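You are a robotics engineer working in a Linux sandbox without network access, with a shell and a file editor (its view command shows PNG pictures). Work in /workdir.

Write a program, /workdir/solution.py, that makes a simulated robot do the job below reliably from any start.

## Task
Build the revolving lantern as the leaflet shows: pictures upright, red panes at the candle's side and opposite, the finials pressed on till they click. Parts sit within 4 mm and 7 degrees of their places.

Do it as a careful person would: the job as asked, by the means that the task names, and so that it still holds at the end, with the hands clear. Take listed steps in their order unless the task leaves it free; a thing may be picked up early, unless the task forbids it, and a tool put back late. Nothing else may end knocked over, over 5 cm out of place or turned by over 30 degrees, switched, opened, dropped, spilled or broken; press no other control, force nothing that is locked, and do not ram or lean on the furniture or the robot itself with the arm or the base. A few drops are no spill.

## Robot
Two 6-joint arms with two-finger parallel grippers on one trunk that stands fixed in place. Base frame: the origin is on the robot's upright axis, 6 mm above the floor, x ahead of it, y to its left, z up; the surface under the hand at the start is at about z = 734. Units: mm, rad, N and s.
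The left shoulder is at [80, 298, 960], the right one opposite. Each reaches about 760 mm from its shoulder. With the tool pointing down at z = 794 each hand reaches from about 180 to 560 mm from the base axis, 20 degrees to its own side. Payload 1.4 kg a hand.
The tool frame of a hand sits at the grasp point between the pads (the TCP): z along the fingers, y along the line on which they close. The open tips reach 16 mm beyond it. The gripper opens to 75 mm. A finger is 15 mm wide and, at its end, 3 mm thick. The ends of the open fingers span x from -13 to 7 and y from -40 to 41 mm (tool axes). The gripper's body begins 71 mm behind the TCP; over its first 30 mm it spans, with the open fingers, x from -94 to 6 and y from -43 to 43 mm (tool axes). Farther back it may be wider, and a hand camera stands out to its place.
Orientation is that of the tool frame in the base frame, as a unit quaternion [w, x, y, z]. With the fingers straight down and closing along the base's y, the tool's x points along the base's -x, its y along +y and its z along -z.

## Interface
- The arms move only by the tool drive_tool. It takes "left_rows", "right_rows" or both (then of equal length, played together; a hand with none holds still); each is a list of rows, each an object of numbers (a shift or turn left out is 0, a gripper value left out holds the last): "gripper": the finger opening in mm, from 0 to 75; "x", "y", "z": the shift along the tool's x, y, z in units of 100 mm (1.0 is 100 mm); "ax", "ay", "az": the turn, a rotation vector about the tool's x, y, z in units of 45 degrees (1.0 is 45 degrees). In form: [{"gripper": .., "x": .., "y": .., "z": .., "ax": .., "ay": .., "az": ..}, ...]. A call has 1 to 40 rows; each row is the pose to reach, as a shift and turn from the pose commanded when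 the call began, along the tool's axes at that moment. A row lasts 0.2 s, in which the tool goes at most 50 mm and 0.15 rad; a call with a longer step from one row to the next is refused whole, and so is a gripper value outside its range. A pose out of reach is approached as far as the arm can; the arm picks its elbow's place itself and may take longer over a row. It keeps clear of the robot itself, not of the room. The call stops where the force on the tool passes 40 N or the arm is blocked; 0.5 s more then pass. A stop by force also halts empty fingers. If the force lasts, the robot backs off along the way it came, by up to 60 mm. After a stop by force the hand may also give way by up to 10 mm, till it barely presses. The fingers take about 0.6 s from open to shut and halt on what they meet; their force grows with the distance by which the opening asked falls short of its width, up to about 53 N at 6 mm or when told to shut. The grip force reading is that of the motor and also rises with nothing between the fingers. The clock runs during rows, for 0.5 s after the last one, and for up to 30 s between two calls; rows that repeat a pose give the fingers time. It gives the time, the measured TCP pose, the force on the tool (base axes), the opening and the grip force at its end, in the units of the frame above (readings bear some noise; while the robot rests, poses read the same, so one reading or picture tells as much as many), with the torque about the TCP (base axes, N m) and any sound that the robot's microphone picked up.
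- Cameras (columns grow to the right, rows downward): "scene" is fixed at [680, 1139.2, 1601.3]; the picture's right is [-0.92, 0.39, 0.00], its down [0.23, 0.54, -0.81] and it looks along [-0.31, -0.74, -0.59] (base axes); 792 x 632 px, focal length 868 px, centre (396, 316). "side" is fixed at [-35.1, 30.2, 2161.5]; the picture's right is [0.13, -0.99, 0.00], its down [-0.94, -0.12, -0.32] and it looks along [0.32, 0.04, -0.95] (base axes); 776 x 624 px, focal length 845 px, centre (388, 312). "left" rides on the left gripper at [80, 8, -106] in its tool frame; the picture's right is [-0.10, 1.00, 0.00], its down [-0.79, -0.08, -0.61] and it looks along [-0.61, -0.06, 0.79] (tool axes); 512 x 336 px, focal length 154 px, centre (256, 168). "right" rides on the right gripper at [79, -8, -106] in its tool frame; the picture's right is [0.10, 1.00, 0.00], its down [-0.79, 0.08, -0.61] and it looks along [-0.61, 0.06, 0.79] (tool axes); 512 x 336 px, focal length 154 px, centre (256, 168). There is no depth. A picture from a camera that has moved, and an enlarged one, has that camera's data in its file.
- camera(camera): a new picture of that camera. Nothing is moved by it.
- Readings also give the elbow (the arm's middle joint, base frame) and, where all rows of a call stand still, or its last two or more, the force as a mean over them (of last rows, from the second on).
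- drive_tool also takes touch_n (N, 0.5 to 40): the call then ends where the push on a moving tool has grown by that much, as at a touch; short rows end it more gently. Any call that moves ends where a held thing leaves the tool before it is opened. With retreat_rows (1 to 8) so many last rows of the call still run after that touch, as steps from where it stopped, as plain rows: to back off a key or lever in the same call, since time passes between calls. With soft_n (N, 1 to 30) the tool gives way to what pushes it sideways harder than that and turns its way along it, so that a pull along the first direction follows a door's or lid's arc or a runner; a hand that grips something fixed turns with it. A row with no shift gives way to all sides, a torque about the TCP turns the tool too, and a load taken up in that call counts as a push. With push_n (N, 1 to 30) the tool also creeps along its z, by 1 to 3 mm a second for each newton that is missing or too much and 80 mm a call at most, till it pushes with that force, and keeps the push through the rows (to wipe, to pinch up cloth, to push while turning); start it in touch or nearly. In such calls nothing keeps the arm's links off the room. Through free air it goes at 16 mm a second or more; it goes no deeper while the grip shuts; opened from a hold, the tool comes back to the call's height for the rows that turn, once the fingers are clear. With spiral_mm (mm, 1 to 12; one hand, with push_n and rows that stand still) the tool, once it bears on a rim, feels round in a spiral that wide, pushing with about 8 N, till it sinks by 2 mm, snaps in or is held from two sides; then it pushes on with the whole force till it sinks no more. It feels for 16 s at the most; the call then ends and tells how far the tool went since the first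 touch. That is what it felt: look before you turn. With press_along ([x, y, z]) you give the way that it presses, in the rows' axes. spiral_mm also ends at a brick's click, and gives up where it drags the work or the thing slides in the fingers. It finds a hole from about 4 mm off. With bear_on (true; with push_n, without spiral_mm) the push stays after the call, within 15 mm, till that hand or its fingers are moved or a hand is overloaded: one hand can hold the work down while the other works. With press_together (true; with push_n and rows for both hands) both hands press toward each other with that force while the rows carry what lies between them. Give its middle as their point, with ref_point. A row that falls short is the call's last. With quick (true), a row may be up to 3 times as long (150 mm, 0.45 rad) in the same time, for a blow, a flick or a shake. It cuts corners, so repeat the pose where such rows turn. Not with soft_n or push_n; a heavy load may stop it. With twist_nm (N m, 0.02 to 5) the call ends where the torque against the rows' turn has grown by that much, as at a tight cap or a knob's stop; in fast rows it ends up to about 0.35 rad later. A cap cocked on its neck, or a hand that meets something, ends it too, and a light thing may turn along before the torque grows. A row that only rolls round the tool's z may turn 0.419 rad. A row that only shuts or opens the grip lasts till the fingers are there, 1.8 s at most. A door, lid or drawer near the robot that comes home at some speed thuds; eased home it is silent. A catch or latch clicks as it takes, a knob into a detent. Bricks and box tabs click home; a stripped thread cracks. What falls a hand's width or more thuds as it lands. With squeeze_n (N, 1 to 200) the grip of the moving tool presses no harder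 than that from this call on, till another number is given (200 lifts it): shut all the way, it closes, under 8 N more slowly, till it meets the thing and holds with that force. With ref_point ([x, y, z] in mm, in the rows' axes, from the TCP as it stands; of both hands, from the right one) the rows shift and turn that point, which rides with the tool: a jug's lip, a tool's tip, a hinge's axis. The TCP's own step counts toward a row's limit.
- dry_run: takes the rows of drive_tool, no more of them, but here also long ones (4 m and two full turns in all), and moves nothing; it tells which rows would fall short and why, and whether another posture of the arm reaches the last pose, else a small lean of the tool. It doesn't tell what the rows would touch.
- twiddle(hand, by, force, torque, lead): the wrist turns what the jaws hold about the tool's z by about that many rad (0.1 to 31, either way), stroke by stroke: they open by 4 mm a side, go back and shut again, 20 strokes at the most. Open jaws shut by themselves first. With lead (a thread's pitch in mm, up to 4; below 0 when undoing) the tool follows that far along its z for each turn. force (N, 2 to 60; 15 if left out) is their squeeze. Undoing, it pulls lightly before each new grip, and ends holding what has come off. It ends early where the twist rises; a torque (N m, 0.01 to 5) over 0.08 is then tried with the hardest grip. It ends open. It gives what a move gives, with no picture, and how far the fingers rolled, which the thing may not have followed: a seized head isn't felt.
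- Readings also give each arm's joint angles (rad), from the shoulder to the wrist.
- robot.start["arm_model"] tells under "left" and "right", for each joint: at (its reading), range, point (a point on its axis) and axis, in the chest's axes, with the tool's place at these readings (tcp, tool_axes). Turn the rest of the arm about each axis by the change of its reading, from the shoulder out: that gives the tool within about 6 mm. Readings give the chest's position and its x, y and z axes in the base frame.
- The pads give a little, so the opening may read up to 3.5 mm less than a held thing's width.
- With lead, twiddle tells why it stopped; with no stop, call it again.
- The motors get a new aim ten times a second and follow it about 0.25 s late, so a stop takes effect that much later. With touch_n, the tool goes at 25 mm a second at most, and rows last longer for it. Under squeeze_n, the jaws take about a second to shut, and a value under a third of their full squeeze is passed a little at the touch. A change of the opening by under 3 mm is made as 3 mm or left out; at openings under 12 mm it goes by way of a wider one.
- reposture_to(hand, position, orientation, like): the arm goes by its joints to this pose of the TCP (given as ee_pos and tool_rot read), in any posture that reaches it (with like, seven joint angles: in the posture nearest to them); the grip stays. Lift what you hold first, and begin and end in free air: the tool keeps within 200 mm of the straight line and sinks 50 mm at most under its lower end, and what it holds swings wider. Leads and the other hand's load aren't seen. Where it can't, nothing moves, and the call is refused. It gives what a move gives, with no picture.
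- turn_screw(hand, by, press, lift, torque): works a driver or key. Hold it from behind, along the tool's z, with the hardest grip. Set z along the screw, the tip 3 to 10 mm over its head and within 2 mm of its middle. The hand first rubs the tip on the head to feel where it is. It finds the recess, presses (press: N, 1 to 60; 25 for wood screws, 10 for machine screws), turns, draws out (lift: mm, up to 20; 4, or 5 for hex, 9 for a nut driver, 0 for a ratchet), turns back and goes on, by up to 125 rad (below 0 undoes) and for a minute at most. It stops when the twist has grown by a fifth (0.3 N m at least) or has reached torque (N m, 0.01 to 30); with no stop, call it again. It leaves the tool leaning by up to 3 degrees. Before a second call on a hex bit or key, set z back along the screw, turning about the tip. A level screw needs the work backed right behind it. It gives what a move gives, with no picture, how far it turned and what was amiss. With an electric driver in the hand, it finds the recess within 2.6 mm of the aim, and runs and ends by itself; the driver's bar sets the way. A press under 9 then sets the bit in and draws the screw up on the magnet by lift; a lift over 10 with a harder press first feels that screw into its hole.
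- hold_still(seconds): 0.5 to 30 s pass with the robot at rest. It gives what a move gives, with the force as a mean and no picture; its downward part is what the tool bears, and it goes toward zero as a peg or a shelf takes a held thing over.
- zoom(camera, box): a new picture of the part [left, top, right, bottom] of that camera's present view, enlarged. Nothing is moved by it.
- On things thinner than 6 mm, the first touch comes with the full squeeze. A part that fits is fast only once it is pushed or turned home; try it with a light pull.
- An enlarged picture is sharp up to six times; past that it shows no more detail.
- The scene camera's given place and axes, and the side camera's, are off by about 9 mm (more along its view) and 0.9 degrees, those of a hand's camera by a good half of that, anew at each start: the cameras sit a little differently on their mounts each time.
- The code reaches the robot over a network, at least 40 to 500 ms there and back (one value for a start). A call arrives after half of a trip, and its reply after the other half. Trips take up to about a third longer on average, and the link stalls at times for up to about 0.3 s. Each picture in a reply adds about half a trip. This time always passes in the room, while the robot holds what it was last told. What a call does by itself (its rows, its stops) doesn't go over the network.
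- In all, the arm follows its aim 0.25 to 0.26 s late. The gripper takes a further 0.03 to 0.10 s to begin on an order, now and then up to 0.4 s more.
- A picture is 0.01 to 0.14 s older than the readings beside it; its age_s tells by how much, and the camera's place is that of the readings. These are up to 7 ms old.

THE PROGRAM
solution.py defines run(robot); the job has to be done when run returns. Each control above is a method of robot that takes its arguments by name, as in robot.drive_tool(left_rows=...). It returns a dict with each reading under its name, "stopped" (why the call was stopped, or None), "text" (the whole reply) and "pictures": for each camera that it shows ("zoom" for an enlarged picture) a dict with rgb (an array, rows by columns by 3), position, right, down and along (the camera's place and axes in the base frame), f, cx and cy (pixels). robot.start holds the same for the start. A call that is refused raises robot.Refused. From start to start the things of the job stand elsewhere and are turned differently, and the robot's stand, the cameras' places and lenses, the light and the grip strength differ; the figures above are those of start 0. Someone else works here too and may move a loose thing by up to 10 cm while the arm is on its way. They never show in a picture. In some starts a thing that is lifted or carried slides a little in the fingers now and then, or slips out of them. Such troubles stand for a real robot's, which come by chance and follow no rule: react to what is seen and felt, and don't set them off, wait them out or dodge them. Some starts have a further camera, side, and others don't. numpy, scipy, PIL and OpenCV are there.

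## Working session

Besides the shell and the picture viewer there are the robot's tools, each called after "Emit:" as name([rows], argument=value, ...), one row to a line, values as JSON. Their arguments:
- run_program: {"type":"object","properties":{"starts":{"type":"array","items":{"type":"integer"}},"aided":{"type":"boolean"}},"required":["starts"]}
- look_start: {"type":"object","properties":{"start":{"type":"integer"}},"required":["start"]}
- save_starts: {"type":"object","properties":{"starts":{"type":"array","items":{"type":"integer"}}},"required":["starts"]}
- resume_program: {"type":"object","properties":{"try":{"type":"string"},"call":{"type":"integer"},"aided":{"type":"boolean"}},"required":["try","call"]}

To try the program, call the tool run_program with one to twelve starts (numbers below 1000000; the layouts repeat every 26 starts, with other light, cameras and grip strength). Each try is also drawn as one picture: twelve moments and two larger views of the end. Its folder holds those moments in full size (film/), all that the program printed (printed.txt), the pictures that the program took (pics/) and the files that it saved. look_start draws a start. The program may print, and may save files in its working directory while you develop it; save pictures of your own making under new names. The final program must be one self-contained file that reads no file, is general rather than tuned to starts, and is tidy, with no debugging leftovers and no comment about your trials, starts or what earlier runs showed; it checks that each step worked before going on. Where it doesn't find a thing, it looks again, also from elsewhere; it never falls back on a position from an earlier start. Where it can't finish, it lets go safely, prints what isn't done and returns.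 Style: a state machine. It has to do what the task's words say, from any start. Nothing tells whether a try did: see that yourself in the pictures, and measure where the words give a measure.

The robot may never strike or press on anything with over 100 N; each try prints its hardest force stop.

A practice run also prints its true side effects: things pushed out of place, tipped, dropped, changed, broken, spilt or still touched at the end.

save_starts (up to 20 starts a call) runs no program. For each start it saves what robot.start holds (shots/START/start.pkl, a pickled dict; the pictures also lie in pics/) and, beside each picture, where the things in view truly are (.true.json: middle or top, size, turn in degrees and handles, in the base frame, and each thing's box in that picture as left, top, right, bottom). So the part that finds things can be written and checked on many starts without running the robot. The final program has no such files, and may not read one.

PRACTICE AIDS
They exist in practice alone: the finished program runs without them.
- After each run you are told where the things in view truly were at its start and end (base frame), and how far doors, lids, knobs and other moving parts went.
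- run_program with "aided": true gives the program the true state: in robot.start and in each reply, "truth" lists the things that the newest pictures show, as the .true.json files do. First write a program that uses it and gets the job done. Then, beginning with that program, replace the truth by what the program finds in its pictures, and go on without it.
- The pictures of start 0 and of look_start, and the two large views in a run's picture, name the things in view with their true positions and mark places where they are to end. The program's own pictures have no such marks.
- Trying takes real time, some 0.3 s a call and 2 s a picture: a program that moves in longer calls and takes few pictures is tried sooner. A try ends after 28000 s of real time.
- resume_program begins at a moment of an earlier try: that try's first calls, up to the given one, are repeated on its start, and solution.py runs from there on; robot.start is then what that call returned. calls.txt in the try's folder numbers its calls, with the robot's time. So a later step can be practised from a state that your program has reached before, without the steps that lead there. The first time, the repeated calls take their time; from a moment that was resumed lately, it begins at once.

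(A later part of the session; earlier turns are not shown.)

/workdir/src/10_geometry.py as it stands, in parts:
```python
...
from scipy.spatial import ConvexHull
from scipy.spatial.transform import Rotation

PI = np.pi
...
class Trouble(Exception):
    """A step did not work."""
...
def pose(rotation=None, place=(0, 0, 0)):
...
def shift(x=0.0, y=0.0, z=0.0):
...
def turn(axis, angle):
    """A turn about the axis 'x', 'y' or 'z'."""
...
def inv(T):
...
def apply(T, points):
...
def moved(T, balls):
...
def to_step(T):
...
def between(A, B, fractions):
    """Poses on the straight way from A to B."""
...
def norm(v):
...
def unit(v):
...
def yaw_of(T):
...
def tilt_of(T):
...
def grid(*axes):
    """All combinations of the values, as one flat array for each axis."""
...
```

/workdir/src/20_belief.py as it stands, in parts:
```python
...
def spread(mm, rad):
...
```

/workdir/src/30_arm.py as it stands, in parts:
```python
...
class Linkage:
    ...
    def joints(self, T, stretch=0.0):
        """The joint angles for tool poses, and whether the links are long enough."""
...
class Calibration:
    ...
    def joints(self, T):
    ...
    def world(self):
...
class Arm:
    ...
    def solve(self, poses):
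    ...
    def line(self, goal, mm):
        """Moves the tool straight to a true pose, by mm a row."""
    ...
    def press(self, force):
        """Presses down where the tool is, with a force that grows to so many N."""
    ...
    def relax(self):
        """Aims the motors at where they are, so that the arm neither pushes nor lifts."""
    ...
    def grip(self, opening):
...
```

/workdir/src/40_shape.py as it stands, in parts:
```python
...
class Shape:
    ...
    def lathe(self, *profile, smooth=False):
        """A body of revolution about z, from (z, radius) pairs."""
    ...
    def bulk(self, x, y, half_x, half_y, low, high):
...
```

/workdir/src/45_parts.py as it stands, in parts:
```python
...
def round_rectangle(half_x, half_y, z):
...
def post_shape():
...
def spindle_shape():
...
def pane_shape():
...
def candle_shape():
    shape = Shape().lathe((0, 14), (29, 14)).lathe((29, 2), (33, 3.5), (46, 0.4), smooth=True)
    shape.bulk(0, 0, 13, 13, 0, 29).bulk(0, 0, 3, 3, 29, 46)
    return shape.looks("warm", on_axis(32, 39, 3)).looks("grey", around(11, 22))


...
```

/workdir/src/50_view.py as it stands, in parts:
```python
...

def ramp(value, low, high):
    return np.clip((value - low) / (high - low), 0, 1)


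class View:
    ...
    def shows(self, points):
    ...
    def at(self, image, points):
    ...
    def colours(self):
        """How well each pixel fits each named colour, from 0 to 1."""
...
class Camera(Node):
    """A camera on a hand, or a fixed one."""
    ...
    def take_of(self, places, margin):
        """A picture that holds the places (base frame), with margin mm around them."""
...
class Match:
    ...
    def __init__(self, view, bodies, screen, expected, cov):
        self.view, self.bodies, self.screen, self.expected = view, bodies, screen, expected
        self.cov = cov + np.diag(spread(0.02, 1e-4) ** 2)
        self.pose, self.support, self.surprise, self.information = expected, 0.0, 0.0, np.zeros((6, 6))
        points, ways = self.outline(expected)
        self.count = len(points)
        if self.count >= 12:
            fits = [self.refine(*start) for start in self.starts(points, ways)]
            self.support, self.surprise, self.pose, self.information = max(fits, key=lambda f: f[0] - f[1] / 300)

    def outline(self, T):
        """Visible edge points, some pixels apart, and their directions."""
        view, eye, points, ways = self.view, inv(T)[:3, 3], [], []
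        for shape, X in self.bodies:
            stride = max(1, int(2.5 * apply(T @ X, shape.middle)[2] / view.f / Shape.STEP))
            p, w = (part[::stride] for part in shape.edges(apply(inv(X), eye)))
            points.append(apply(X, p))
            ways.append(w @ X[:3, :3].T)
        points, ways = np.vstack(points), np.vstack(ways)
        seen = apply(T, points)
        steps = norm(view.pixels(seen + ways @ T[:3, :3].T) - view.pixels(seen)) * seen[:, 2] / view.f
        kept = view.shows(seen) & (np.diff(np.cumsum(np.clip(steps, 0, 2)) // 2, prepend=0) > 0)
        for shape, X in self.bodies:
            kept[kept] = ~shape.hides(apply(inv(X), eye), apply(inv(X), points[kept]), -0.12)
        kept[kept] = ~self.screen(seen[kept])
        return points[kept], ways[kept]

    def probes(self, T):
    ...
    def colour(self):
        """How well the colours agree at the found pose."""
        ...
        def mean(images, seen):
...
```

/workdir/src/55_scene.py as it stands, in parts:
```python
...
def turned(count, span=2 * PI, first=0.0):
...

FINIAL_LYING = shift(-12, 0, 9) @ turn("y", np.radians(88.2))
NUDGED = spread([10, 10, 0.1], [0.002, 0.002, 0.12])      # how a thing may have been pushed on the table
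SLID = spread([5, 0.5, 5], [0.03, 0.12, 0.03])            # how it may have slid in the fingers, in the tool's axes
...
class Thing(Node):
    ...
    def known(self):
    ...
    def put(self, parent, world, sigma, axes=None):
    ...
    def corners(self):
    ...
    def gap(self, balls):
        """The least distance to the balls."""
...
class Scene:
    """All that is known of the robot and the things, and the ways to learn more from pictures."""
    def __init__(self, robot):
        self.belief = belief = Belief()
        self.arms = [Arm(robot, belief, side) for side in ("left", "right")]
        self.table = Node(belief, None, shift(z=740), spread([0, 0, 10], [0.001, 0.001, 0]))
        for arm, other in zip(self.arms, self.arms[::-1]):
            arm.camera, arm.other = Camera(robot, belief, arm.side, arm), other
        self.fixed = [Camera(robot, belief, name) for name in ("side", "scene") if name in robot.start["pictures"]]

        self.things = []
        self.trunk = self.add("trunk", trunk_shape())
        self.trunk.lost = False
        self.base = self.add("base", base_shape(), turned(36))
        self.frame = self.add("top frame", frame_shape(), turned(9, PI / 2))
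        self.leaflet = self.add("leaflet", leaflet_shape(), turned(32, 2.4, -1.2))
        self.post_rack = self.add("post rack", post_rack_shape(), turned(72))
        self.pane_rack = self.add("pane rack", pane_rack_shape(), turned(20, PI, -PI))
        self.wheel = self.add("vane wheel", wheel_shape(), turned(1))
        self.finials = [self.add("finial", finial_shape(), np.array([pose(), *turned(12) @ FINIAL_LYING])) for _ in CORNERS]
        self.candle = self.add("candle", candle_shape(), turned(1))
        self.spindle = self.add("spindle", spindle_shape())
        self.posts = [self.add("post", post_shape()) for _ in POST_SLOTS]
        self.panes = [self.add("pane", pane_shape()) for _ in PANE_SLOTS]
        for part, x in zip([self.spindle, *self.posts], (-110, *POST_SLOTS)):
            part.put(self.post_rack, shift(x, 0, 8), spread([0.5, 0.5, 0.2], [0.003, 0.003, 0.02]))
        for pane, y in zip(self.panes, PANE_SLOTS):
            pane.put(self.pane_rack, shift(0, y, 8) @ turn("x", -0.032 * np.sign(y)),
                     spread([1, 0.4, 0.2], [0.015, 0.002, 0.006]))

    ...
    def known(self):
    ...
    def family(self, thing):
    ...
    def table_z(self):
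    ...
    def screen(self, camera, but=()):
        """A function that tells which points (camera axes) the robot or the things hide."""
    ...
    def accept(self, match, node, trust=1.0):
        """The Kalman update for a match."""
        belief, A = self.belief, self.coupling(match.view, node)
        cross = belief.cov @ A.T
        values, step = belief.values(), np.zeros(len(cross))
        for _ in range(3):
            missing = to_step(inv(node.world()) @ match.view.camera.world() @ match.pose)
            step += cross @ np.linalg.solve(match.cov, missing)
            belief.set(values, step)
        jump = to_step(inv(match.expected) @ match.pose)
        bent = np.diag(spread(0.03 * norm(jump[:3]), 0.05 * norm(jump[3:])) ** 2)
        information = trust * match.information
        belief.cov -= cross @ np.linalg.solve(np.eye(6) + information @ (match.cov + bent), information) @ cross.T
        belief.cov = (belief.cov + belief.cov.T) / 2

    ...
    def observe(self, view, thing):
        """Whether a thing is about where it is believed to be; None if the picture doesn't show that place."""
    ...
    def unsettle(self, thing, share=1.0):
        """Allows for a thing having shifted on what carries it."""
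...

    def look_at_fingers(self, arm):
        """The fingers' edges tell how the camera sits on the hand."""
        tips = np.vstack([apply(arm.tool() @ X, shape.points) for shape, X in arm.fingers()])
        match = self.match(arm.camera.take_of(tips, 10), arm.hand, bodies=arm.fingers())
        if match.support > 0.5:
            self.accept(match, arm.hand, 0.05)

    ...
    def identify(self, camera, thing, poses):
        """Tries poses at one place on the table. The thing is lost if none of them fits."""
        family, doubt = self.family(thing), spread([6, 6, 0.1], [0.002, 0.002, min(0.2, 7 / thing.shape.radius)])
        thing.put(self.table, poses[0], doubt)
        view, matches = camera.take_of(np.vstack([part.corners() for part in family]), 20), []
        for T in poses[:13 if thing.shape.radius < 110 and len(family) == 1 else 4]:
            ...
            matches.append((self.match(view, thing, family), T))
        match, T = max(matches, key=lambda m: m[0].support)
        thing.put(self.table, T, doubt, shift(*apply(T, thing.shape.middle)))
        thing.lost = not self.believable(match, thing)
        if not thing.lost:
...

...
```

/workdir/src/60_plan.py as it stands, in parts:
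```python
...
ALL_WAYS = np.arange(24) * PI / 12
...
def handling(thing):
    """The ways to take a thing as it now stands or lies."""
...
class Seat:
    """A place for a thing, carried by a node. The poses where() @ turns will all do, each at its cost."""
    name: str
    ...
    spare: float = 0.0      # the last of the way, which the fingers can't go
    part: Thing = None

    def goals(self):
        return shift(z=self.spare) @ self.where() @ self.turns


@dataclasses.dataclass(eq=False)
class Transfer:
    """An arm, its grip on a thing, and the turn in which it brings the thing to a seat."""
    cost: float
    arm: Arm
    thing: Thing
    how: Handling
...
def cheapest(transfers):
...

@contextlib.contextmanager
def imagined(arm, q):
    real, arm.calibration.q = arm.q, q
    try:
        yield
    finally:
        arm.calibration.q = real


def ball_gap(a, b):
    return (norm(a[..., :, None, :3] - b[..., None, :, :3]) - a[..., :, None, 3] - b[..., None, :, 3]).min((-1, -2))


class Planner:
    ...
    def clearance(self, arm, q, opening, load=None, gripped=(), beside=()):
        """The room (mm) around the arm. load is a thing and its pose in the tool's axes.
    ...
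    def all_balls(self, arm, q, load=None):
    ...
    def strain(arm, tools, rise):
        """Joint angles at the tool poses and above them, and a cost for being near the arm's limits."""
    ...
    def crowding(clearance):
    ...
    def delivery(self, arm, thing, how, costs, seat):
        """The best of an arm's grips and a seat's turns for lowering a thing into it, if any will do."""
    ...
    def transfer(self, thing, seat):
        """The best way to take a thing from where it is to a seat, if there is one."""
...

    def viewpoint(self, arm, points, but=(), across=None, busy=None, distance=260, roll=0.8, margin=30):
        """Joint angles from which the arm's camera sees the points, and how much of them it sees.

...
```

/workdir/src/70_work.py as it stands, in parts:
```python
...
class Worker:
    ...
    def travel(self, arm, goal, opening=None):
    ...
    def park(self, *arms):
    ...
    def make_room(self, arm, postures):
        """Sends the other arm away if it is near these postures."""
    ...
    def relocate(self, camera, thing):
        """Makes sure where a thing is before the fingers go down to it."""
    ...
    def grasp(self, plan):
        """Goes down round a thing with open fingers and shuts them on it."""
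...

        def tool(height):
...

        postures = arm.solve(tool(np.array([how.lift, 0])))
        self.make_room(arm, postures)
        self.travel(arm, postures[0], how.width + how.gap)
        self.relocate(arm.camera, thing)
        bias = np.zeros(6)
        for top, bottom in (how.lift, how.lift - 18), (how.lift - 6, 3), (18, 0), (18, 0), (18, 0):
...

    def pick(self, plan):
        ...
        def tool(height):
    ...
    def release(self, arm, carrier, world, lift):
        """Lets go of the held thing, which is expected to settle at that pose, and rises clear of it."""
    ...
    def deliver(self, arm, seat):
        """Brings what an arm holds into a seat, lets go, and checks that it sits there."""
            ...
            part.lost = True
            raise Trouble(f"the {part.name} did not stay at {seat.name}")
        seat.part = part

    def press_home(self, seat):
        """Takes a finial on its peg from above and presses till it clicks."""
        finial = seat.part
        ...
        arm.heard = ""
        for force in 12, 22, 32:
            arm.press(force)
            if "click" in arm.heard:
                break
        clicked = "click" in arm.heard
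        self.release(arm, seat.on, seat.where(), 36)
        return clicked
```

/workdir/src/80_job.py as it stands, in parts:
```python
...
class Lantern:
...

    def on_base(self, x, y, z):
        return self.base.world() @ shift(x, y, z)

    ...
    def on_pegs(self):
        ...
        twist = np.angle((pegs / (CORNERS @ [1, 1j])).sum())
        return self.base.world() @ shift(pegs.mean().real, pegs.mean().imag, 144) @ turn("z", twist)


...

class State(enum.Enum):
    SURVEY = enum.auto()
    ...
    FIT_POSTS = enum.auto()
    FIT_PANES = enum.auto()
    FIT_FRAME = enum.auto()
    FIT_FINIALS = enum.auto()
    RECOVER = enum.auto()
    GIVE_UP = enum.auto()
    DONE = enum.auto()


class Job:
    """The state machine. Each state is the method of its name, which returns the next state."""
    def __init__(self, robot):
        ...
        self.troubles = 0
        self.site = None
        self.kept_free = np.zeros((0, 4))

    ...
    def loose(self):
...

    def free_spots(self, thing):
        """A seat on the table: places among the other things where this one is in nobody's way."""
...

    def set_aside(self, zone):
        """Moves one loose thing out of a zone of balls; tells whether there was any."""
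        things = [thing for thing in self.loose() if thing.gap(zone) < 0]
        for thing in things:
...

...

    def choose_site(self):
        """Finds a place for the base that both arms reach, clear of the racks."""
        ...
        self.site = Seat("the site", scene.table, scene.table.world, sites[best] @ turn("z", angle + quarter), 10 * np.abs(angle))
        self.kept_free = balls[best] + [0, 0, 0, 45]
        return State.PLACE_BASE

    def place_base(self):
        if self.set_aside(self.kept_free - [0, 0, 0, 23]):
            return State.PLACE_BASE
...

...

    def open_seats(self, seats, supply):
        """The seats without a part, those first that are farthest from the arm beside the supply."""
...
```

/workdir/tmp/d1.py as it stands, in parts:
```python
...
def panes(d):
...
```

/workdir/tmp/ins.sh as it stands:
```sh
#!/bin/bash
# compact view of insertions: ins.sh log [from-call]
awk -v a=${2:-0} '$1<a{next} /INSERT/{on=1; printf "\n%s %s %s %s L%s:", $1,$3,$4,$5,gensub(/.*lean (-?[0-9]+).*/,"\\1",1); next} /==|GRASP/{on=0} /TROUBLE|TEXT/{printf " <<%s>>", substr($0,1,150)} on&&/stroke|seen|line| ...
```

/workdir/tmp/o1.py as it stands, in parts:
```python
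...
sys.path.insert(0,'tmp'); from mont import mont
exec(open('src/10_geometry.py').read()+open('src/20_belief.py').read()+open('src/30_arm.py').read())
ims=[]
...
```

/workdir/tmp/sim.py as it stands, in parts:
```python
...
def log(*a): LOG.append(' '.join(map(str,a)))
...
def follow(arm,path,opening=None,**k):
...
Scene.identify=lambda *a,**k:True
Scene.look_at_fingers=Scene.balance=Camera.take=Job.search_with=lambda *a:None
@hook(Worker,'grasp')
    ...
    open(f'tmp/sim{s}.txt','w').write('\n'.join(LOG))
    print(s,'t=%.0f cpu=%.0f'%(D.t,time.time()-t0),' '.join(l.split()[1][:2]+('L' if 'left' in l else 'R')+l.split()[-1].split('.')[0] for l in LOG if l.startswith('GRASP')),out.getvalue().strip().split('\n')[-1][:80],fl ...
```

```bash
cd /workdir
grep "grip 0" runs/011_start0/log.txt | sed 's/.*open//' | tr '\n' ' '
python3 - <<'EOF'
p='src/55_scene.py'; s=open(p).read()
s=s.replace('''FINIAL_LYING = shift(-12, 0, 9) @ turn("y", np.radians(88.2))
''','''def lying(count, middle, radius, degrees):
    """Poses of a long thing on its side, with that height of its axis over the origin."""
    return turned(count) @ shift(z=radius) @ turn("y", np.radians(degrees)) @ shift(z=-middle)


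''')
s=s.replace("np.array([pose(), *turned(12) @ FINIAL_LYING])","np.array([pose(), *lying(12, 12, 9.4, 88.2)])")
s=s.replace('candle_shape(), turned(1))','candle_shape(), np.array([pose(), *lying(12, 18, 14, 90)]))')
s=s.replace('spindle_shape())','spindle_shape(), lying(72, 68, 7.5, 92))').replace('post_shape()) for','post_shape(), lying(72, 80, 9, 90)) for')
s=s.replace('pane_shape()) for','pane_shape(), turned(18, PI) @ shift(0, 61, 1.5) @ turn("x", PI / 2))\n                      for')
s=s.replace('''        cross = belief.cov @ A.T
        values, step = belief.values(), np.zeros(len(cross))
''','''        cross = belief.cov @ A.T
        cov, values, step = A @ cross + LEAST_DOUBT, belief.values(), np.zeros(len(cross))
''').replace("np.linalg.solve(match.cov, missing)","np.linalg.solve(cov, missing)").replace("(match.cov + bent)","(cov + bent)")
s=s.replace('''        match, T = max(matches, key=lambda m: m[0].support)
        thing.put(self.table, T, doubt, shift(*apply(T, thing.shape.middle)))
''','''        match, T = max(matches, key=lambda m: m[0].support)
        thing.put(self.table, T, doubt * [30, 30, 1, 1, 1, 3], shift(*apply(T, thing.shape.middle)))
''')
a=s.index('    def look_at_fingers')
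s=s[:a]+'''    def check_table(self):
        """Marks as lost what a fixed camera shows to be gone from its place on the table."""
        camera = self.fixed[0]
        things = [thing for thing in self.known() if thing.parent is self.table and thing is not self.leaflet]
        overview = camera.take_of(np.vstack([thing.corners() for thing in things]), 10)

        def gone(view, thing, least):
            match = self.match(view, thing, self.family(thing))
            return match.count >= least and match.share > 0.5 and min(match.support, match.colour() + 0.1) < 0.45

        for thing in things:
            thing.lost = gone(overview, thing, 12) and gone(camera.take_of(thing.corners(), 30), thing, 30)
        if any(thing.lost for thing in things):
            raise Trouble("something on the table has been moved")

    def redness(self, view, pane):
        """How red the visible spots on a pane's ground are."""
        T = inv(view.camera.world()) @ pane.world()
        spots = apply(T, PANE_GROUND)
        seen = view.shows(spots) & ~self.screen(view.camera, [pane])(spots) & (np.abs(unit(spots) @ T[:3, 1]) > 0.3)
        return view.at(view.colours["red"], spots[seen])

'''+s[a:]
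open(p,'w').write(s)

p='src/50_view.py'; s=open(p).read()
s=s.replace("self.cov = cov + np.diag(spread(0.02, 1e-4) ** 2)","self.cov = cov + LEAST_DOUBT")
s=s.replace('''def ramp(value''','''LEAST_DOUBT = np.diag(spread(0.02, 1e-4) ** 2)


def ramp(value''')
s=s.replace('''        kept[kept] = ~self.screen(seen[kept])
        return points[kept], ways[kept]
''','''        unscreened = kept.sum()
        kept[kept] = ~self.screen(seen[kept])
        self.share = kept.sum() / max(unscreened, 1)
        return points[kept], ways[kept]
''')
open(p,'w').write(s)

p='src/45_parts.py'; s=open(p).read()
s+='''PANE_GROUND = np.array([[x, 0, z] for x in range(-36, 37, 8) for z in range(44, 109, 8) if abs(x) > 30 or z > 95])
'''
s=s.replace("lathe((0, 14), (29, 14)).lathe((29, 2), (33, 3.5)","lathe((0, 14), (30, 14)).lathe((30, 2), (34, 3.5)").replace("13, 13, 0, 29).bulk(0, 0, 3, 3, 29, 46)","13, 13, 0, 30).bulk(0, 0, 3, 3, 30, 46)")
open(p,'w').write(s)

p='src/60_plan.py'; s=open(p).read()
a=s.index('    def viewpoint')
s=s[:a]+'''    def prospects(self, thing, poses, seat):
        """For each pose to which a thing might be shifted: what it would cost to bring it on to the seat."""
        how, best = handling(thing), np.full(len(poses), np.inf)
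        for arm, k in itertools.product(self.scene.arms, self.random.permutation(len(how.grips))[:45]):
            plan = self.delivery(arm, thing, how, np.where(np.arange(len(how.grips)) == k, how.costs, np.inf), seat)
            if plan:
                best = np.minimum(best, plan.cost + self.strain(arm, poses @ plan.grip, how.lift)[1])
        return best

'''+s[a:]
open(p,'w').write(s)

p='src/70_work.py'; s=open(p).read()
s=s.replace('''        for force in 12, 22, 32:
            arm.press(force)
            if "click" in arm.heard:
                break
        clicked = "click" in arm.heard
        self.release(arm, seat.on, seat.where(), 36)
        return clicked
''','''        for force in 14, 22, 29, 36:
            if not seat.clicked:
                arm.press(force)
                seat.clicked = "snap" in arm.heard or "click" in arm.heard
        self.release(arm, seat.on, seat.where(), 36)
        if not seat.clicked:
            raise Trouble(f"the finial on {seat.name} does not click")

    def slide(self, plan, seat):
        """Draws a thing over the table to a place."""
        arm, thing, goal = plan.arm, plan.thing, seat.where() @ plan.turn
        self.make_room(arm, arm.solve(between(thing.world(), goal, np.linspace(0, 1, 4)) @ plan.grip))
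        self.grasp(plan)
        aim = goal @ inv(thing.value)
        arm.line(aim, 8)
        arm.line(shift(*0.8 * (aim - arm.tool())[:2, 3]) @ aim, 5)
        arm.relax()
        there = inv(seat.on.world()) @ thing.world()
        self.release(arm, seat.on, seat.on.world() @ shift(*there[:2, 3]) @ turn("z", yaw_of(there)), plan.how.lift)
        self.scene.unsettle(thing)
        self.relocate(arm.camera, thing)
''')
s=s.replace('''        else:
            self.make_room(arm, postures)
        self.travel(arm, postures[-1])''','''        else:
            self.make_room(arm, postures)
            self.scene.check_table()
        self.travel(arm, postures[-1])''')
s=s.replace('''            raise Trouble(f"the {part.name} did not stay at {seat.name}")
        seat.part = part
''','''            raise Trouble(f"the {part.name} did not stay at {seat.name}")
        if seat.depth and not seat.holds(part, seat.depth - 3 if part.name == "finial" else 0):
            raise Trouble(f"the {part.name} does not sit right at {seat.name}")
        seat.part = part
''')
open(p,'w').write(s)
p='src/60_plan.py'; s=open(p).read()
s=s.replace('''    part: Thing = None

    def goals(self):
        return shift(z=self.spare) @ self.where() @ self.turns
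''','''    part: Thing = None
    clicked: bool = False

    def goals(self):
        return shift(z=self.spare) @ self.where() @ self.turns

    def holds(self, part, proud=0.0):
        """Whether a part sits here well within what the job allows, or at most so much too high."""
        off = inv(self.where()) @ part.world()
        x, y, z = apply(off, part.shape.middle) - part.shape.middle
        return np.hypot(x, y) < 3.2 and -3.2 < z < 3.2 + proud and tilt_of(off) < 0.11 + proud / 40
''')
open(p,'w').write(s)

p='src/80_job.py'; s=open(p).read()
s=s.replace("pegs.mean().imag, 144)","pegs.mean().imag, 144.5)")
s=s.replace('''    def on_base(self''','''    def seats(self):
        return [self.candle, self.spindle, self.wheel, *self.posts, *self.panes, self.frame, *self.finials]

    def on_base(self''')
s=s.replace('''    FIT_PANES = enum.auto()
''','''    SORT_PANES = enum.auto()
    FIT_PANES = enum.auto()
    PULL_RACK = enum.auto()
    RETURN_RACK = enum.auto()
''').replace('''    RECOVER = enum.auto()
''','''    PRESS_FINIAL = enum.auto()
    INSPECT = enum.auto()
    RECOVER = enum.auto()
''')
s=s.replace('''        self.site = None
''','''        self.site = self.table_top = self.rack_home = self.red_panes = None
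''')
a=s.index('    def free_spots'); b=s.index('    def choose_site')
s=s[:a]+'''    def inside_table(self, places):
        """How far places are within the outline of all that first stood on the table."""
        return -(places[..., :2] @ self.table_top[:, :2].T + self.table_top[:, 2]).max(-1)

    def free_spots(self, thing, zone):
        """A seat on the table: places outside a zone of balls where a thing is in nobody's way."""
        scene, here = self.scene, inv(self.scene.table.world()) @ thing.world()
        if thing.parent is not scene.table:
            here = thing.rests[np.argmax(thing.rests[:, 2, :3] @ here[2, :3])]
        x, y = grid(np.arange(220, 600, 12), np.arange(-560, 600, 12))
        middle = apply(here, thing.shape.middle)
        radius = norm((apply(here, thing.shape.corners) - middle)[:, :2]).max()
        balls = np.c_[x, y, 0 * x + scene.table_z(), 0 * x + radius][:, None]
        room = np.minimum(self.planner.gap(balls, [thing], table=1000), cdist(balls[:, 0, :2], zone[:, :2]).min(1) - radius - 30)
        inside = self.inside_table(balls[:, 0]) - 0.4 * radius
        costs = 4 * ramp(room + radius / 4, 60, 20) + 2 * ramp(inside, 25, 0) + norm(balls[:, 0, :3] - thing.middle()) / 400
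        left, best = np.flatnonzero((room + radius / 4 > 22) & (inside > 0)), []
        while len(left) and len(best) < 40:
            best.append(left[costs[left].argmin()])
            left = left[np.hypot(x[left] - x[best[-1]], y[left] - y[best[-1]]) > 40]
        spot, angle = grid(np.array(best, int), ALL_WAYS[::2])
        turns = shift(x[spot], y[spot]) @ turn("z", angle) @ shift(*-middle[:2]) @ here
        return Seat("a free spot", scene.table, scene.table.world, turns, costs[spot])

    def set_aside(self, zone):
        """Moves one loose thing away from a zone of balls; tells whether there was any."""
        things = [thing for thing in self.loose() if thing.gap(zone) < 22]
        for thing in things:
            if self.bring([thing], self.free_spots(thing, np.vstack([zone, self.kept_free]))):
                return True
        if things:
            raise Trouble(f"the {things[0].name} can't be moved out of the way")
        return False

    def bring(self, things, seat, most=np.inf):
        """Brings the handiest of the things to a seat, unless that costs too much; tells whether it did."""
        arm = next((arm for arm in self.scene.arms if arm.held in things), None)
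        if arm is None:
            plan = cheapest(self.planner.transfer(thing, seat) for thing in things)
            if plan is None or plan.cost > most:
                return False
            arm = plan.arm
            self.scene.check_table()
            self.worker.pick(plan)
        self.worker.deliver(arm, seat)
        self.troubles = 0
        return True

    def unused(self, things):
        return [thing for thing in things if all(seat.part is not thing for seat in self.lantern.seats())]

    def lay_handier(self, things, seat, most):
        """Lays one of the things where a hand can take it the way that the seat needs."""
        for thing in things:
            if thing.parent is self.scene.table:
                spots = self.free_spots(thing, self.kept_free)
                onward = self.planner.prospects(thing, spots.goals(), seat)
                spots.costs = spots.costs + np.where(onward < most, 2 * onward, np.inf)
                if self.bring([thing], spots):
                    return True
        return False

    def fit(self, things, *seats):
        """Brings one of the things to one of the seats, by way of the table if need be."""
        things = self.unused(things)
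        if any(self.bring(things, seat, EASY) for seat in seats):
            return
        any(self.lay_handier(things, seat, most) for most in (EASY - 1, np.inf) for seat in seats)
        if not any(self.bring(things, seat, most) for most in (EASY, np.inf) for seat in seats):
            raise Trouble(f"no {things[0].name} can be brought to {seats[0].name}")

'''+s[b:]
s=s.replace("self.kept_free = balls[best] + [0, 0, 0, 45]","self.kept_free = balls[best]").replace("self.set_aside(self.kept_free - [0, 0, 0, 23])","self.set_aside(self.kept_free)")
a=s.index('    def open_seats')
s=s[:a]+'''    def nearest_arm(self, thing):
        return min(self.scene.arms, key=lambda arm: norm(arm.linkage.root - thing.middle()))

    def open_seats(self, seats, supply):
        """The seats without a part, those first that are farthest from the arm beside the supply."""
        root = self.nearest_arm(supply).linkage.root
        return sorted((seat for seat in seats if not seat.part), key=lambda seat: -norm(seat.where()[:3, 3] - root))

    def fit_posts(self):
        seats = self.open_seats(self.lantern.posts, self.scene.post_rack)
        if not seats:
            return State.SORT_PANES
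        self.fit(self.scene.posts, *seats)
        return State.FIT_POSTS

    def sort_panes(self):
        """Looks at the panes in their rack till two of them are clearly the red ones."""
        scene, arm = self.scene, self.nearest_arm(self.scene.pane_rack)
        samples = [[0.5] * 3 for _ in scene.panes]
        for _ in range(5):
            spots = np.vstack([apply(pane.world(), PANE_GROUND[::4]) for pane in scene.panes])
            self.worker.travel(arm, self.planner.viewpoint(arm, spots, scene.panes, margin=45))
            view = arm.camera.take_of(np.vstack([spots, scene.pane_rack.corners()]), 30)
            if not scene.observe(view, scene.pane_rack):
                scene.pane_rack.lost = True
                raise Trouble("the pane rack is not where it was")
            for pane, sample in zip(scene.panes, samples):
                if scene.observe(view, pane):
                    sample += list(scene.redness(view, pane))
            redness = np.array([np.mean(sample) for sample in samples])
            if np.diff(np.sort(redness))[1] > 0.4:
                self.red_panes = [scene.panes[k] for k in np.argsort(redness)[2:]]
                return State.FIT_PANES
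        raise Trouble("the panes' colours are not clear")

    def panes_for(self, seat):
        red = seat in self.lantern.panes[::2]
        return [pane for pane in self.unused(self.scene.panes) if (pane in self.red_panes) == red]

    def fit_panes(self):
        seats = self.open_seats(self.lantern.panes, self.scene.pane_rack)
        if not seats:
            return State.RETURN_RACK
        limits = [EASY] if self.rack_home is None and self.troubles == 0 else [EASY, np.inf]
        if any(self.bring(self.panes_for(seat), seat, most) for most in limits for seat in seats):
            return State.FIT_PANES
        return State.PULL_RACK

    def slide_rack(self, goals, costs):
        """Slides the pane rack to the best of some poses on the table, or first clears its way; tells if it slid."""
        scene, rack = self.scene, self.scene.pane_rack
        goals, costs = goals[np.argsort(costs)[:120]], np.sort(costs)[:120]
        ways = scene.table.world() @ np.array([between(rack.value, goal, np.linspace(0.1, 1, 7)) for goal in goals])
        zones = moved(ways, RACK_RIM).reshape(len(goals), -1, 4)
        costs += self.planner.crowding(self.planner.gap(zones, scene.family(rack) + self.loose(), table=1000))
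        costs += 2 * sum(thing.gap(zones) < 8 for thing in self.loose())
        seat = Seat("the rack's place", scene.table, scene.table.world, goals, costs)
        with left_out(self.loose()):
            plan = self.planner.transfer(rack, seat)
        if plan is None:
            raise Trouble("the pane rack can't be slid")
        way = scene.table.world() @ between(rack.value, plan.turn, np.linspace(0, 1, 12))
        hand = self.planner.all_balls(plan.arm, plan.arm.solve(way @ plan.grip)).reshape(-1, 4)
        hand = hand[hand[:, 2] - hand[:, 3] < scene.table_z() + 30]
        if self.set_aside(np.vstack([moved(way[1:], RACK_RIM).reshape(-1, 4), hand]), 6):
            return False
        self.worker.slide(plan, seat)
        return True

    def pull_rack(self):
        """Draws the rack nearer, to where the panes that are still in it can be taken."""
        scene, rack = self.scene, self.scene.pane_rack
        home = rack.value if self.rack_home is None else self.rack_home
        x, y = (self.nearest_arm(rack).linkage.root - rack.middle())[:2]
        way, far, angle = grid(np.arctan2(y, x) + np.linspace(-1, 1, 7), np.arange(25, 330, 20), np.linspace(-0.5, 0.5, 5))
        goals = shift(far * np.cos(way), far * np.sin(way)) @ rack.value @ turn("z", angle)
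        costs = far / 100 + np.abs(angle) + np.where(self.inside_table(goals[:, :3, 3]) > 50, 0, np.inf)
        for seat in self.open_seats(self.lantern.panes, rack):
            for pane in self.panes_for(seat):
                if pane.parent is rack:
                    costs += np.minimum(self.planner.prospects(pane, scene.table.world() @ goals @ pane.value, seat), 20) / 2
        self.rack_home = home
        return State.FIT_PANES if self.slide_rack(goals, costs) else State.PULL_RACK

    def return_rack(self):
        rack = self.scene.pane_rack
        off = np.zeros(6) if self.rack_home is None else to_step(inv(self.rack_home) @ rack.value)
        if norm(off[:2]) < 22 and abs(off[5]) < 0.2:
            return State.FIT_FRAME
        short = np.linspace(0, min(1, 14 / norm(off[:2])), 3)
        self.slide_rack(between(self.rack_home, rack.value, short), np.array([0, 0.5, 1.5]))
        return State.RETURN_RACK

    def fit_frame(self):
        self.fit([self.scene.frame], self.lantern.frame)
        return State.FIT_FINIALS

    def fit_finials(self):
        seats = sorted((seat for seat in self.lantern.finials if not seat.part), key=lambda seat: -seat.where()[0, 3])
        if not seats:
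            return State.INSPECT
        self.fit(self.scene.finials, *seats)
        return State.PRESS_FINIAL

    def press_finial(self):
        for seat in self.lantern.finials:
            if seat.part and not seat.clicked:
                self.worker.press_home(seat)
        return State.FIT_FINIALS

    def inspect(self):
        """Looks the lantern over from both sides and takes the hands away."""
        for arm in self.scene.arms:
            self.worker.view(arm, self.scene.family(self.scene.base), margin=40)
            self.worker.park(arm)
        self.report()
        return State.DONE

    def report(self):
        for seat in self.lantern.seats():
            if not seat.part:
                print(f"Not done: there is no part at {seat.name}.")
            elif not seat.holds(seat.part):
                print(f"Not done: the {seat.part.name} does not sit right at {seat.name}.")
            elif seat in self.lantern.finials and not seat.clicked:
                print(f"Not done: the finial on {seat.name} has not clicked.")

    # ------------------------------------------------------------ when something goes wrong

    def recover(self):
        """Finds out what the hands still hold and lifts them clear."""
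        for arm in self.scene.arms:
            self.worker.back_off(arm)
        return State.SEARCH

    def give_up(self):
        self.report()
        return State.DONE


def run(robot):
    Job(robot).run()
'''
s=s.replace('''    def set_aside(self, zone):
        """Moves one loose thing away from a zone of balls; tells whether there was any."""
        things = [thing for thing in self.loose() if thing.gap(zone) < 22]''','''    def set_aside(self, zone, margin):
        """Moves one loose thing away from a zone of balls; tells whether there was any."""
        things = [thing for thing in self.loose() if thing.gap(zone) < margin]''').replace("self.set_aside(self.kept_free)","self.set_aside(self.kept_free, 22)")
s=s.replace('''class State(enum''','''EASY = 5.0      # a transfer that costs more is strained or crowded, and worth some preparing
RACK_RIM = np.c_[round_rectangle(52, 62, 8), np.full(16, 10)]


class State(enum''')
open(p,'w').write(s)
p='src/60_plan.py'; s=open(p).read()
s=s.replace('''def ball_gap''','''@contextlib.contextmanager
def left_out(things):
    for thing in things:
        thing.lost = True
    try:
        yield
    finally:
        for thing in things:
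            thing.lost = False


def ball_gap''')
open(p,'w').write(s)
p='src/70_work.py'; s=open(p).read()
s+='''
    def back_off(self, arm):
        """Checks whether the hand still holds its thing, and lifts it if it is close to anything."""
        if arm.held:
            arm.grip(0)
            if arm.opening < 0.4 * arm.held_width:
                arm.held.lost, arm.held, arm.load = True, None, 0.0
        load = arm.held and (arm.held, arm.held.value)
        if self.planner.clearance(arm, arm.q, arm.opening, load) < 8:
            q, inside = arm.joints(shift(z=np.arange(10, 170, 10)) @ arm.tool())
            q = q[:max(1, np.argmin(np.r_[inside, -1] > 0))]
            arm.follow(q[:np.argmax(np.minimum(self.planner.clearance(arm, q, arm.opening, load), 15)) + 1])
'''
open(p,'w').write(s)
p='src/10_geometry.py'; s=open(p).read()
s=s.replace("from scipy.spatial.transform","from scipy.spatial.distance import cdist\nfrom scipy.spatial.transform"); open(p,'w').write(s)
p='tmp/sim.py'; s=open(p).read()
s=s.replace("Scene.look_at_fingers=","Scene.observe=lambda *a:True\nScene.redness=lambda S,v,p:[1-S.panes.index(p)%2]*20\nScene.check_table=Camera.take_of=Scene.look_at_fingers=")
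s=s.replace("l.split()[1][:2]+","('RACK' if 'rack' in l else l.split()[1][:2])+")
open(p,'w').write(s)
EOF
timeout 570 bash tmp/par.sh tmp/sim.py 0 25
```

```text
 26.7  31.1  26.5  4.9  13.8  17.3  17.2  17.3  17.3  2.0  2.0  2.0  2.0 0 t=819 cpu=35 caL0 baL0 caL0 spL0 vaR0 poR0 poR0 poR0 poR0 paL2 paL1 paL1 paL1 toL0 fiL2 fiR0 fiR4 fiR1 fiR0 fiR3 fiL1 fiL0 Not done: there is no part at peg 4.
1 t=958 cpu=29 fiL0 fiL0 fiR2 baL0 caR0 spL0 vaL0 poL0 poL1 poR1 poL2 paL1 paL1 RACKL2 paL0 paL0 RACKL0 toL0 fiR1 fiR0 fiL1 fiL0 fiL1 fiR0 fiR8 fiR2 fiL0 
2 t=773 cpu=29 fiL0 baL0 caR0 spL0 vaR0 poR0 poR0 poR0 poL3 paL1 paL1 paL3 toL1 RACKL2 paL0 RACKL0 toL0 fiR0 fiR0 fiL2 fiL0 fiL2 Not done: there is no part at peg 4.
3 t=867 cpu=31 vaR1 fiL1 baL0 caR0 spR0 vaR0 poR0 poR0 poR0 poR0 paL1 paL1 RACKL2 paL0 paL1 RACKL0 toL0 fiR0 fiR0 fiL0 fiL0 fiR3 fiR0 fiR4 fiL0 
4 t=857 cpu=27 baL0 caR0 spR0 vaR0 poR0 poR0 poR0 poR0 paL2 paL3 toL2 RACKL2 paL1 paL0 RACKL0 toL0 fiR0 fiR0 fiR2 fiL0 fiR1 fiL0 fiR2 fiR1 fiR0 
5 t=333 cpu=24 baL0 caR0 spR0 vaR1 poR0 poR0 poR0 poR0 Not done: there is no part at peg 4.
6 t=327 cpu=25 baL0 caR0 spR0 vaR0 poR0 poR0 poR0 poR0 Not done: there is no part at peg 4.
7 t=770 cpu=34 fiL0 baL0 caR0 spL0 vaR0 poR1 poR0 poR1 poR1 paL2 paL1 paL4 RACKL2 paL1 RACKL0 toL0 fiR1 fiR0 fiR2 fiL0 fiL0 Not done: there is no part at peg 4.
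8 t=826 cpu=32 fiL0 baL0 caR0 spL0 vaL0 poL0 poL0 poR0 poL2 paL1 paL1 paL1 RACKL2 paL1 RACKL0 toL0 fiL2 fiR0 fiL1 fiL0 fiL7 fiL1 fiL0 Not done: there is no part at peg 4.
9 t=994 cpu=34 fiR0 fiL1 fiR2 baL0 caR0 spL0 vaR4 poR0 poR0 poR0 poR2 paL1 paL1 paL2 RACKL2 paL1 RACKL0 toL0 fiR0 fiR0 fiL1 fiL0 fiR2 fiR0 fiR5 fiR3 fiL0 fiL0 FIT_FINIALS: no finial can be brought to peg 4
10 t=827 cpu=29 fiL0 fiL1 baL0 caR0 spR0 vaR0 poR0 poR0 poR0 poR0 paL1 paL1 paL3 RACKL1 paL0 RACKL0 toL0 fiR0 fiR0 fiR2 fiL0 fiL2 fiL0 fiL0 Not done: there is no part at peg 4.
11 t=233 cpu=7 vaR1 fiL1 baL0 caR0 spR0 vaR0 Not done: there is no part at peg 4.
12 t=791 cpu=24 baL0 caR0 spR0 vaR0 poR0 poR0 poR0 poR0 paL1 paL0 paL2 paL1 toL0 fiR0 fiR0 fiL1 fiL0 fiR1 fiL0 fiR1 fiL0 FIT_FINIALS: the right camera has no place to look from
13 t=928 cpu=37 baR0 caR0 spL0 vaR1 poR0 poR0 poR0 poR0 paL1 paL1 RACKL2 paL0 paL1 RACKL0 toL0 fiR1 fiR0 fiL1 fiL0 fiR1 fiR0 fiL9 fiL2 fiL1 fiL1 fiL0 FIT_FINIALS: no finial can be brought to peg 4
14 t=731 cpu=28 vaR1 baL0 caR0 spR0 vaR0 poR0 poR0 poR0 poR0 paL1 paL1 RACKL2 paL1 paL1 RACKL0 toL0 fiR0 fiR0 fiL2 fiL0 Not done: there is no part at peg 4.
15 t=892 cpu=32 fiR1 baL0 caR0 spR0 vaR0 poR0 poR0 poR0 poR0 paL1 paL1 paL3 RACKL2 paL0 RACKL0 toL0 fiR0 fiR0 fiL1 fiL0 fiR2 fiR0 fiR4 fiR1 fiR0 
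16 t=848 cpu=42 baL0 caR0 spR0 vaL0 poL0 poR0 poR0 poR0 paL1 paL1 paL1 paL2 toL0 fiR0 fiR0 fiL1 fiL0 fiR1 fiR0 fiR2 fiR3 fiL0 
17 t=332 cpu=25 baL0 caR0 spR0 vaR0 poR0 poR0 poR0 poR0 Not done: there is no part at peg 4.
18 t=812 cpu=34 vaL2 fiL2 baL0 caR0 spL0 vaL0 poL0 poR1 poR1 poR2 paL1 paL1 paL1 paL1 toL0 fiL1 fiR0 fiL1 fiL0 fiR4 fiL0 fiL0 Not done: there is no part at peg 4.
19 t=962 cpu=34 vaL0 fiR0 baL0 caR0 spR0 vaR0 poR0 poR0 poR0 poR0 paL2 paL1 RACKL3 paL0 paL1 RACKL0 toL0 fiR0 fiR0 fiR2 fiL0 fiR2 fiR1 fiR0 fiR0 fiR3 fiR1 fiR0 FIT_FINIALS: no finial can be brought to peg 3
20 t=227 cpu=7 fiR0 fiL0 baL0 caR0 spR0 vaR0 Not done: there is no part at peg 4.
21 t=885 cpu=30 fiR0 baR0 caR0 spR0 vaR0 poR0 poR0 poR0 poR0 paL1 paL1 RACKL1 paL0 paL0 RACKL0 toL0 fiR4 fiL0 fiR0 fiR0 fiR1 fiR0 fiR3 fiL1 fiR0 
22 t=818 cpu=27 baL0 caR0 spR0 vaR0 poR0 poR0 poR0 poR0 paL1 paL1 paL2 RACKL1 paL0 RACKL0 toL0 fiR0 fiR0 fiR2 fiL0 fiR0 fiR0 fiR2 fiL0 
23 t=888 cpu=30 fiL1 baL0 caR0 spL0 vaR0 poR0 poR0 poR0 poR1 paL2 paL3 RACKL3 paL1 paL1 RACKL0 toL0 fiR1 fiR0 fiL1 fiL0 fiR2 fiR0 fiR2 fiR0 fiL0 
24 t=378 cpu=23 baR0 caR0 spR0 vaR1 poR0 poR0 poR0 poR0 paL2 Not done: there is no part at peg 4.
25 t=84 cpu=4 vaL0 Not done: there is no part at peg 4.
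```

```bash
cd /workdir && for s in $(seq 0 25); do echo -n "$s: "; grep TROUBLE tmp/sim$s.txt | cut -c9- | uniq -c | tr -s ' ' | tr '\n' ';'; echo; done | grep -v ": $" | cut -c1-200; grep "INSERT base" tmp/sim*.txt | sed -E 's/.*sim([0-9]+).*site \[ *([0-9]+)\. +(-?[0-9]+)\..*/\1:\2,\3/' | sort -n | tr '\n' ' '
```

```text
0:  1 the right arm has no free way; 3 no finial can be brought to peg 4;
2:  1 the left arm has no free way; 3 the right camera has no place to look from;
5:  3 the pane rack can't be slid;
6:  3 the pane rack can't be slid;
7:  3 no finial can be brought to peg 3;
8:  3 no finial can be brought to peg 4;
9:  1 no finial can be brought to peg 4;
10:  3 no finial can be brought to peg 4;
11:  3 the left camera has no place to look from;
12:  1 the right camera has no place to look from;
13:  2 the right camera has no place to look from; 1 the left arm has no free way; 2 no finial can be brought to peg 4;
14:  1 the left arm has no free way; 3 no finial can be brought to peg 3;
16:  1 the right arm has no free way;
17:  3 the pane rack can't be slid;
18:  1 the left arm has no free way; 3 no finial can be brought to peg 4;
19:  2 the left camera has no place to look from; 1 no finial can be brought to peg 3;
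20:  3 the left camera has no place to look from;
21:  1 the left arm has no free way;
24:  3 the pane rack can't be slid;
25:  3 no base can be brought to the site;
0:360,-50 1:350,0 2:360,20 3:350,0 4:360,0 5:380,30 6:360,30 7:350,-10 8:320,0 9:350,10 10:340,20 11:360,0 12:360,40 13:330,0 14:360,0 15:360,0 16:350,60 17:360,30 18:340,0 19:350,10 20:330,10 21:360,0 22:330,40 23:360,0 24:360,40 
```

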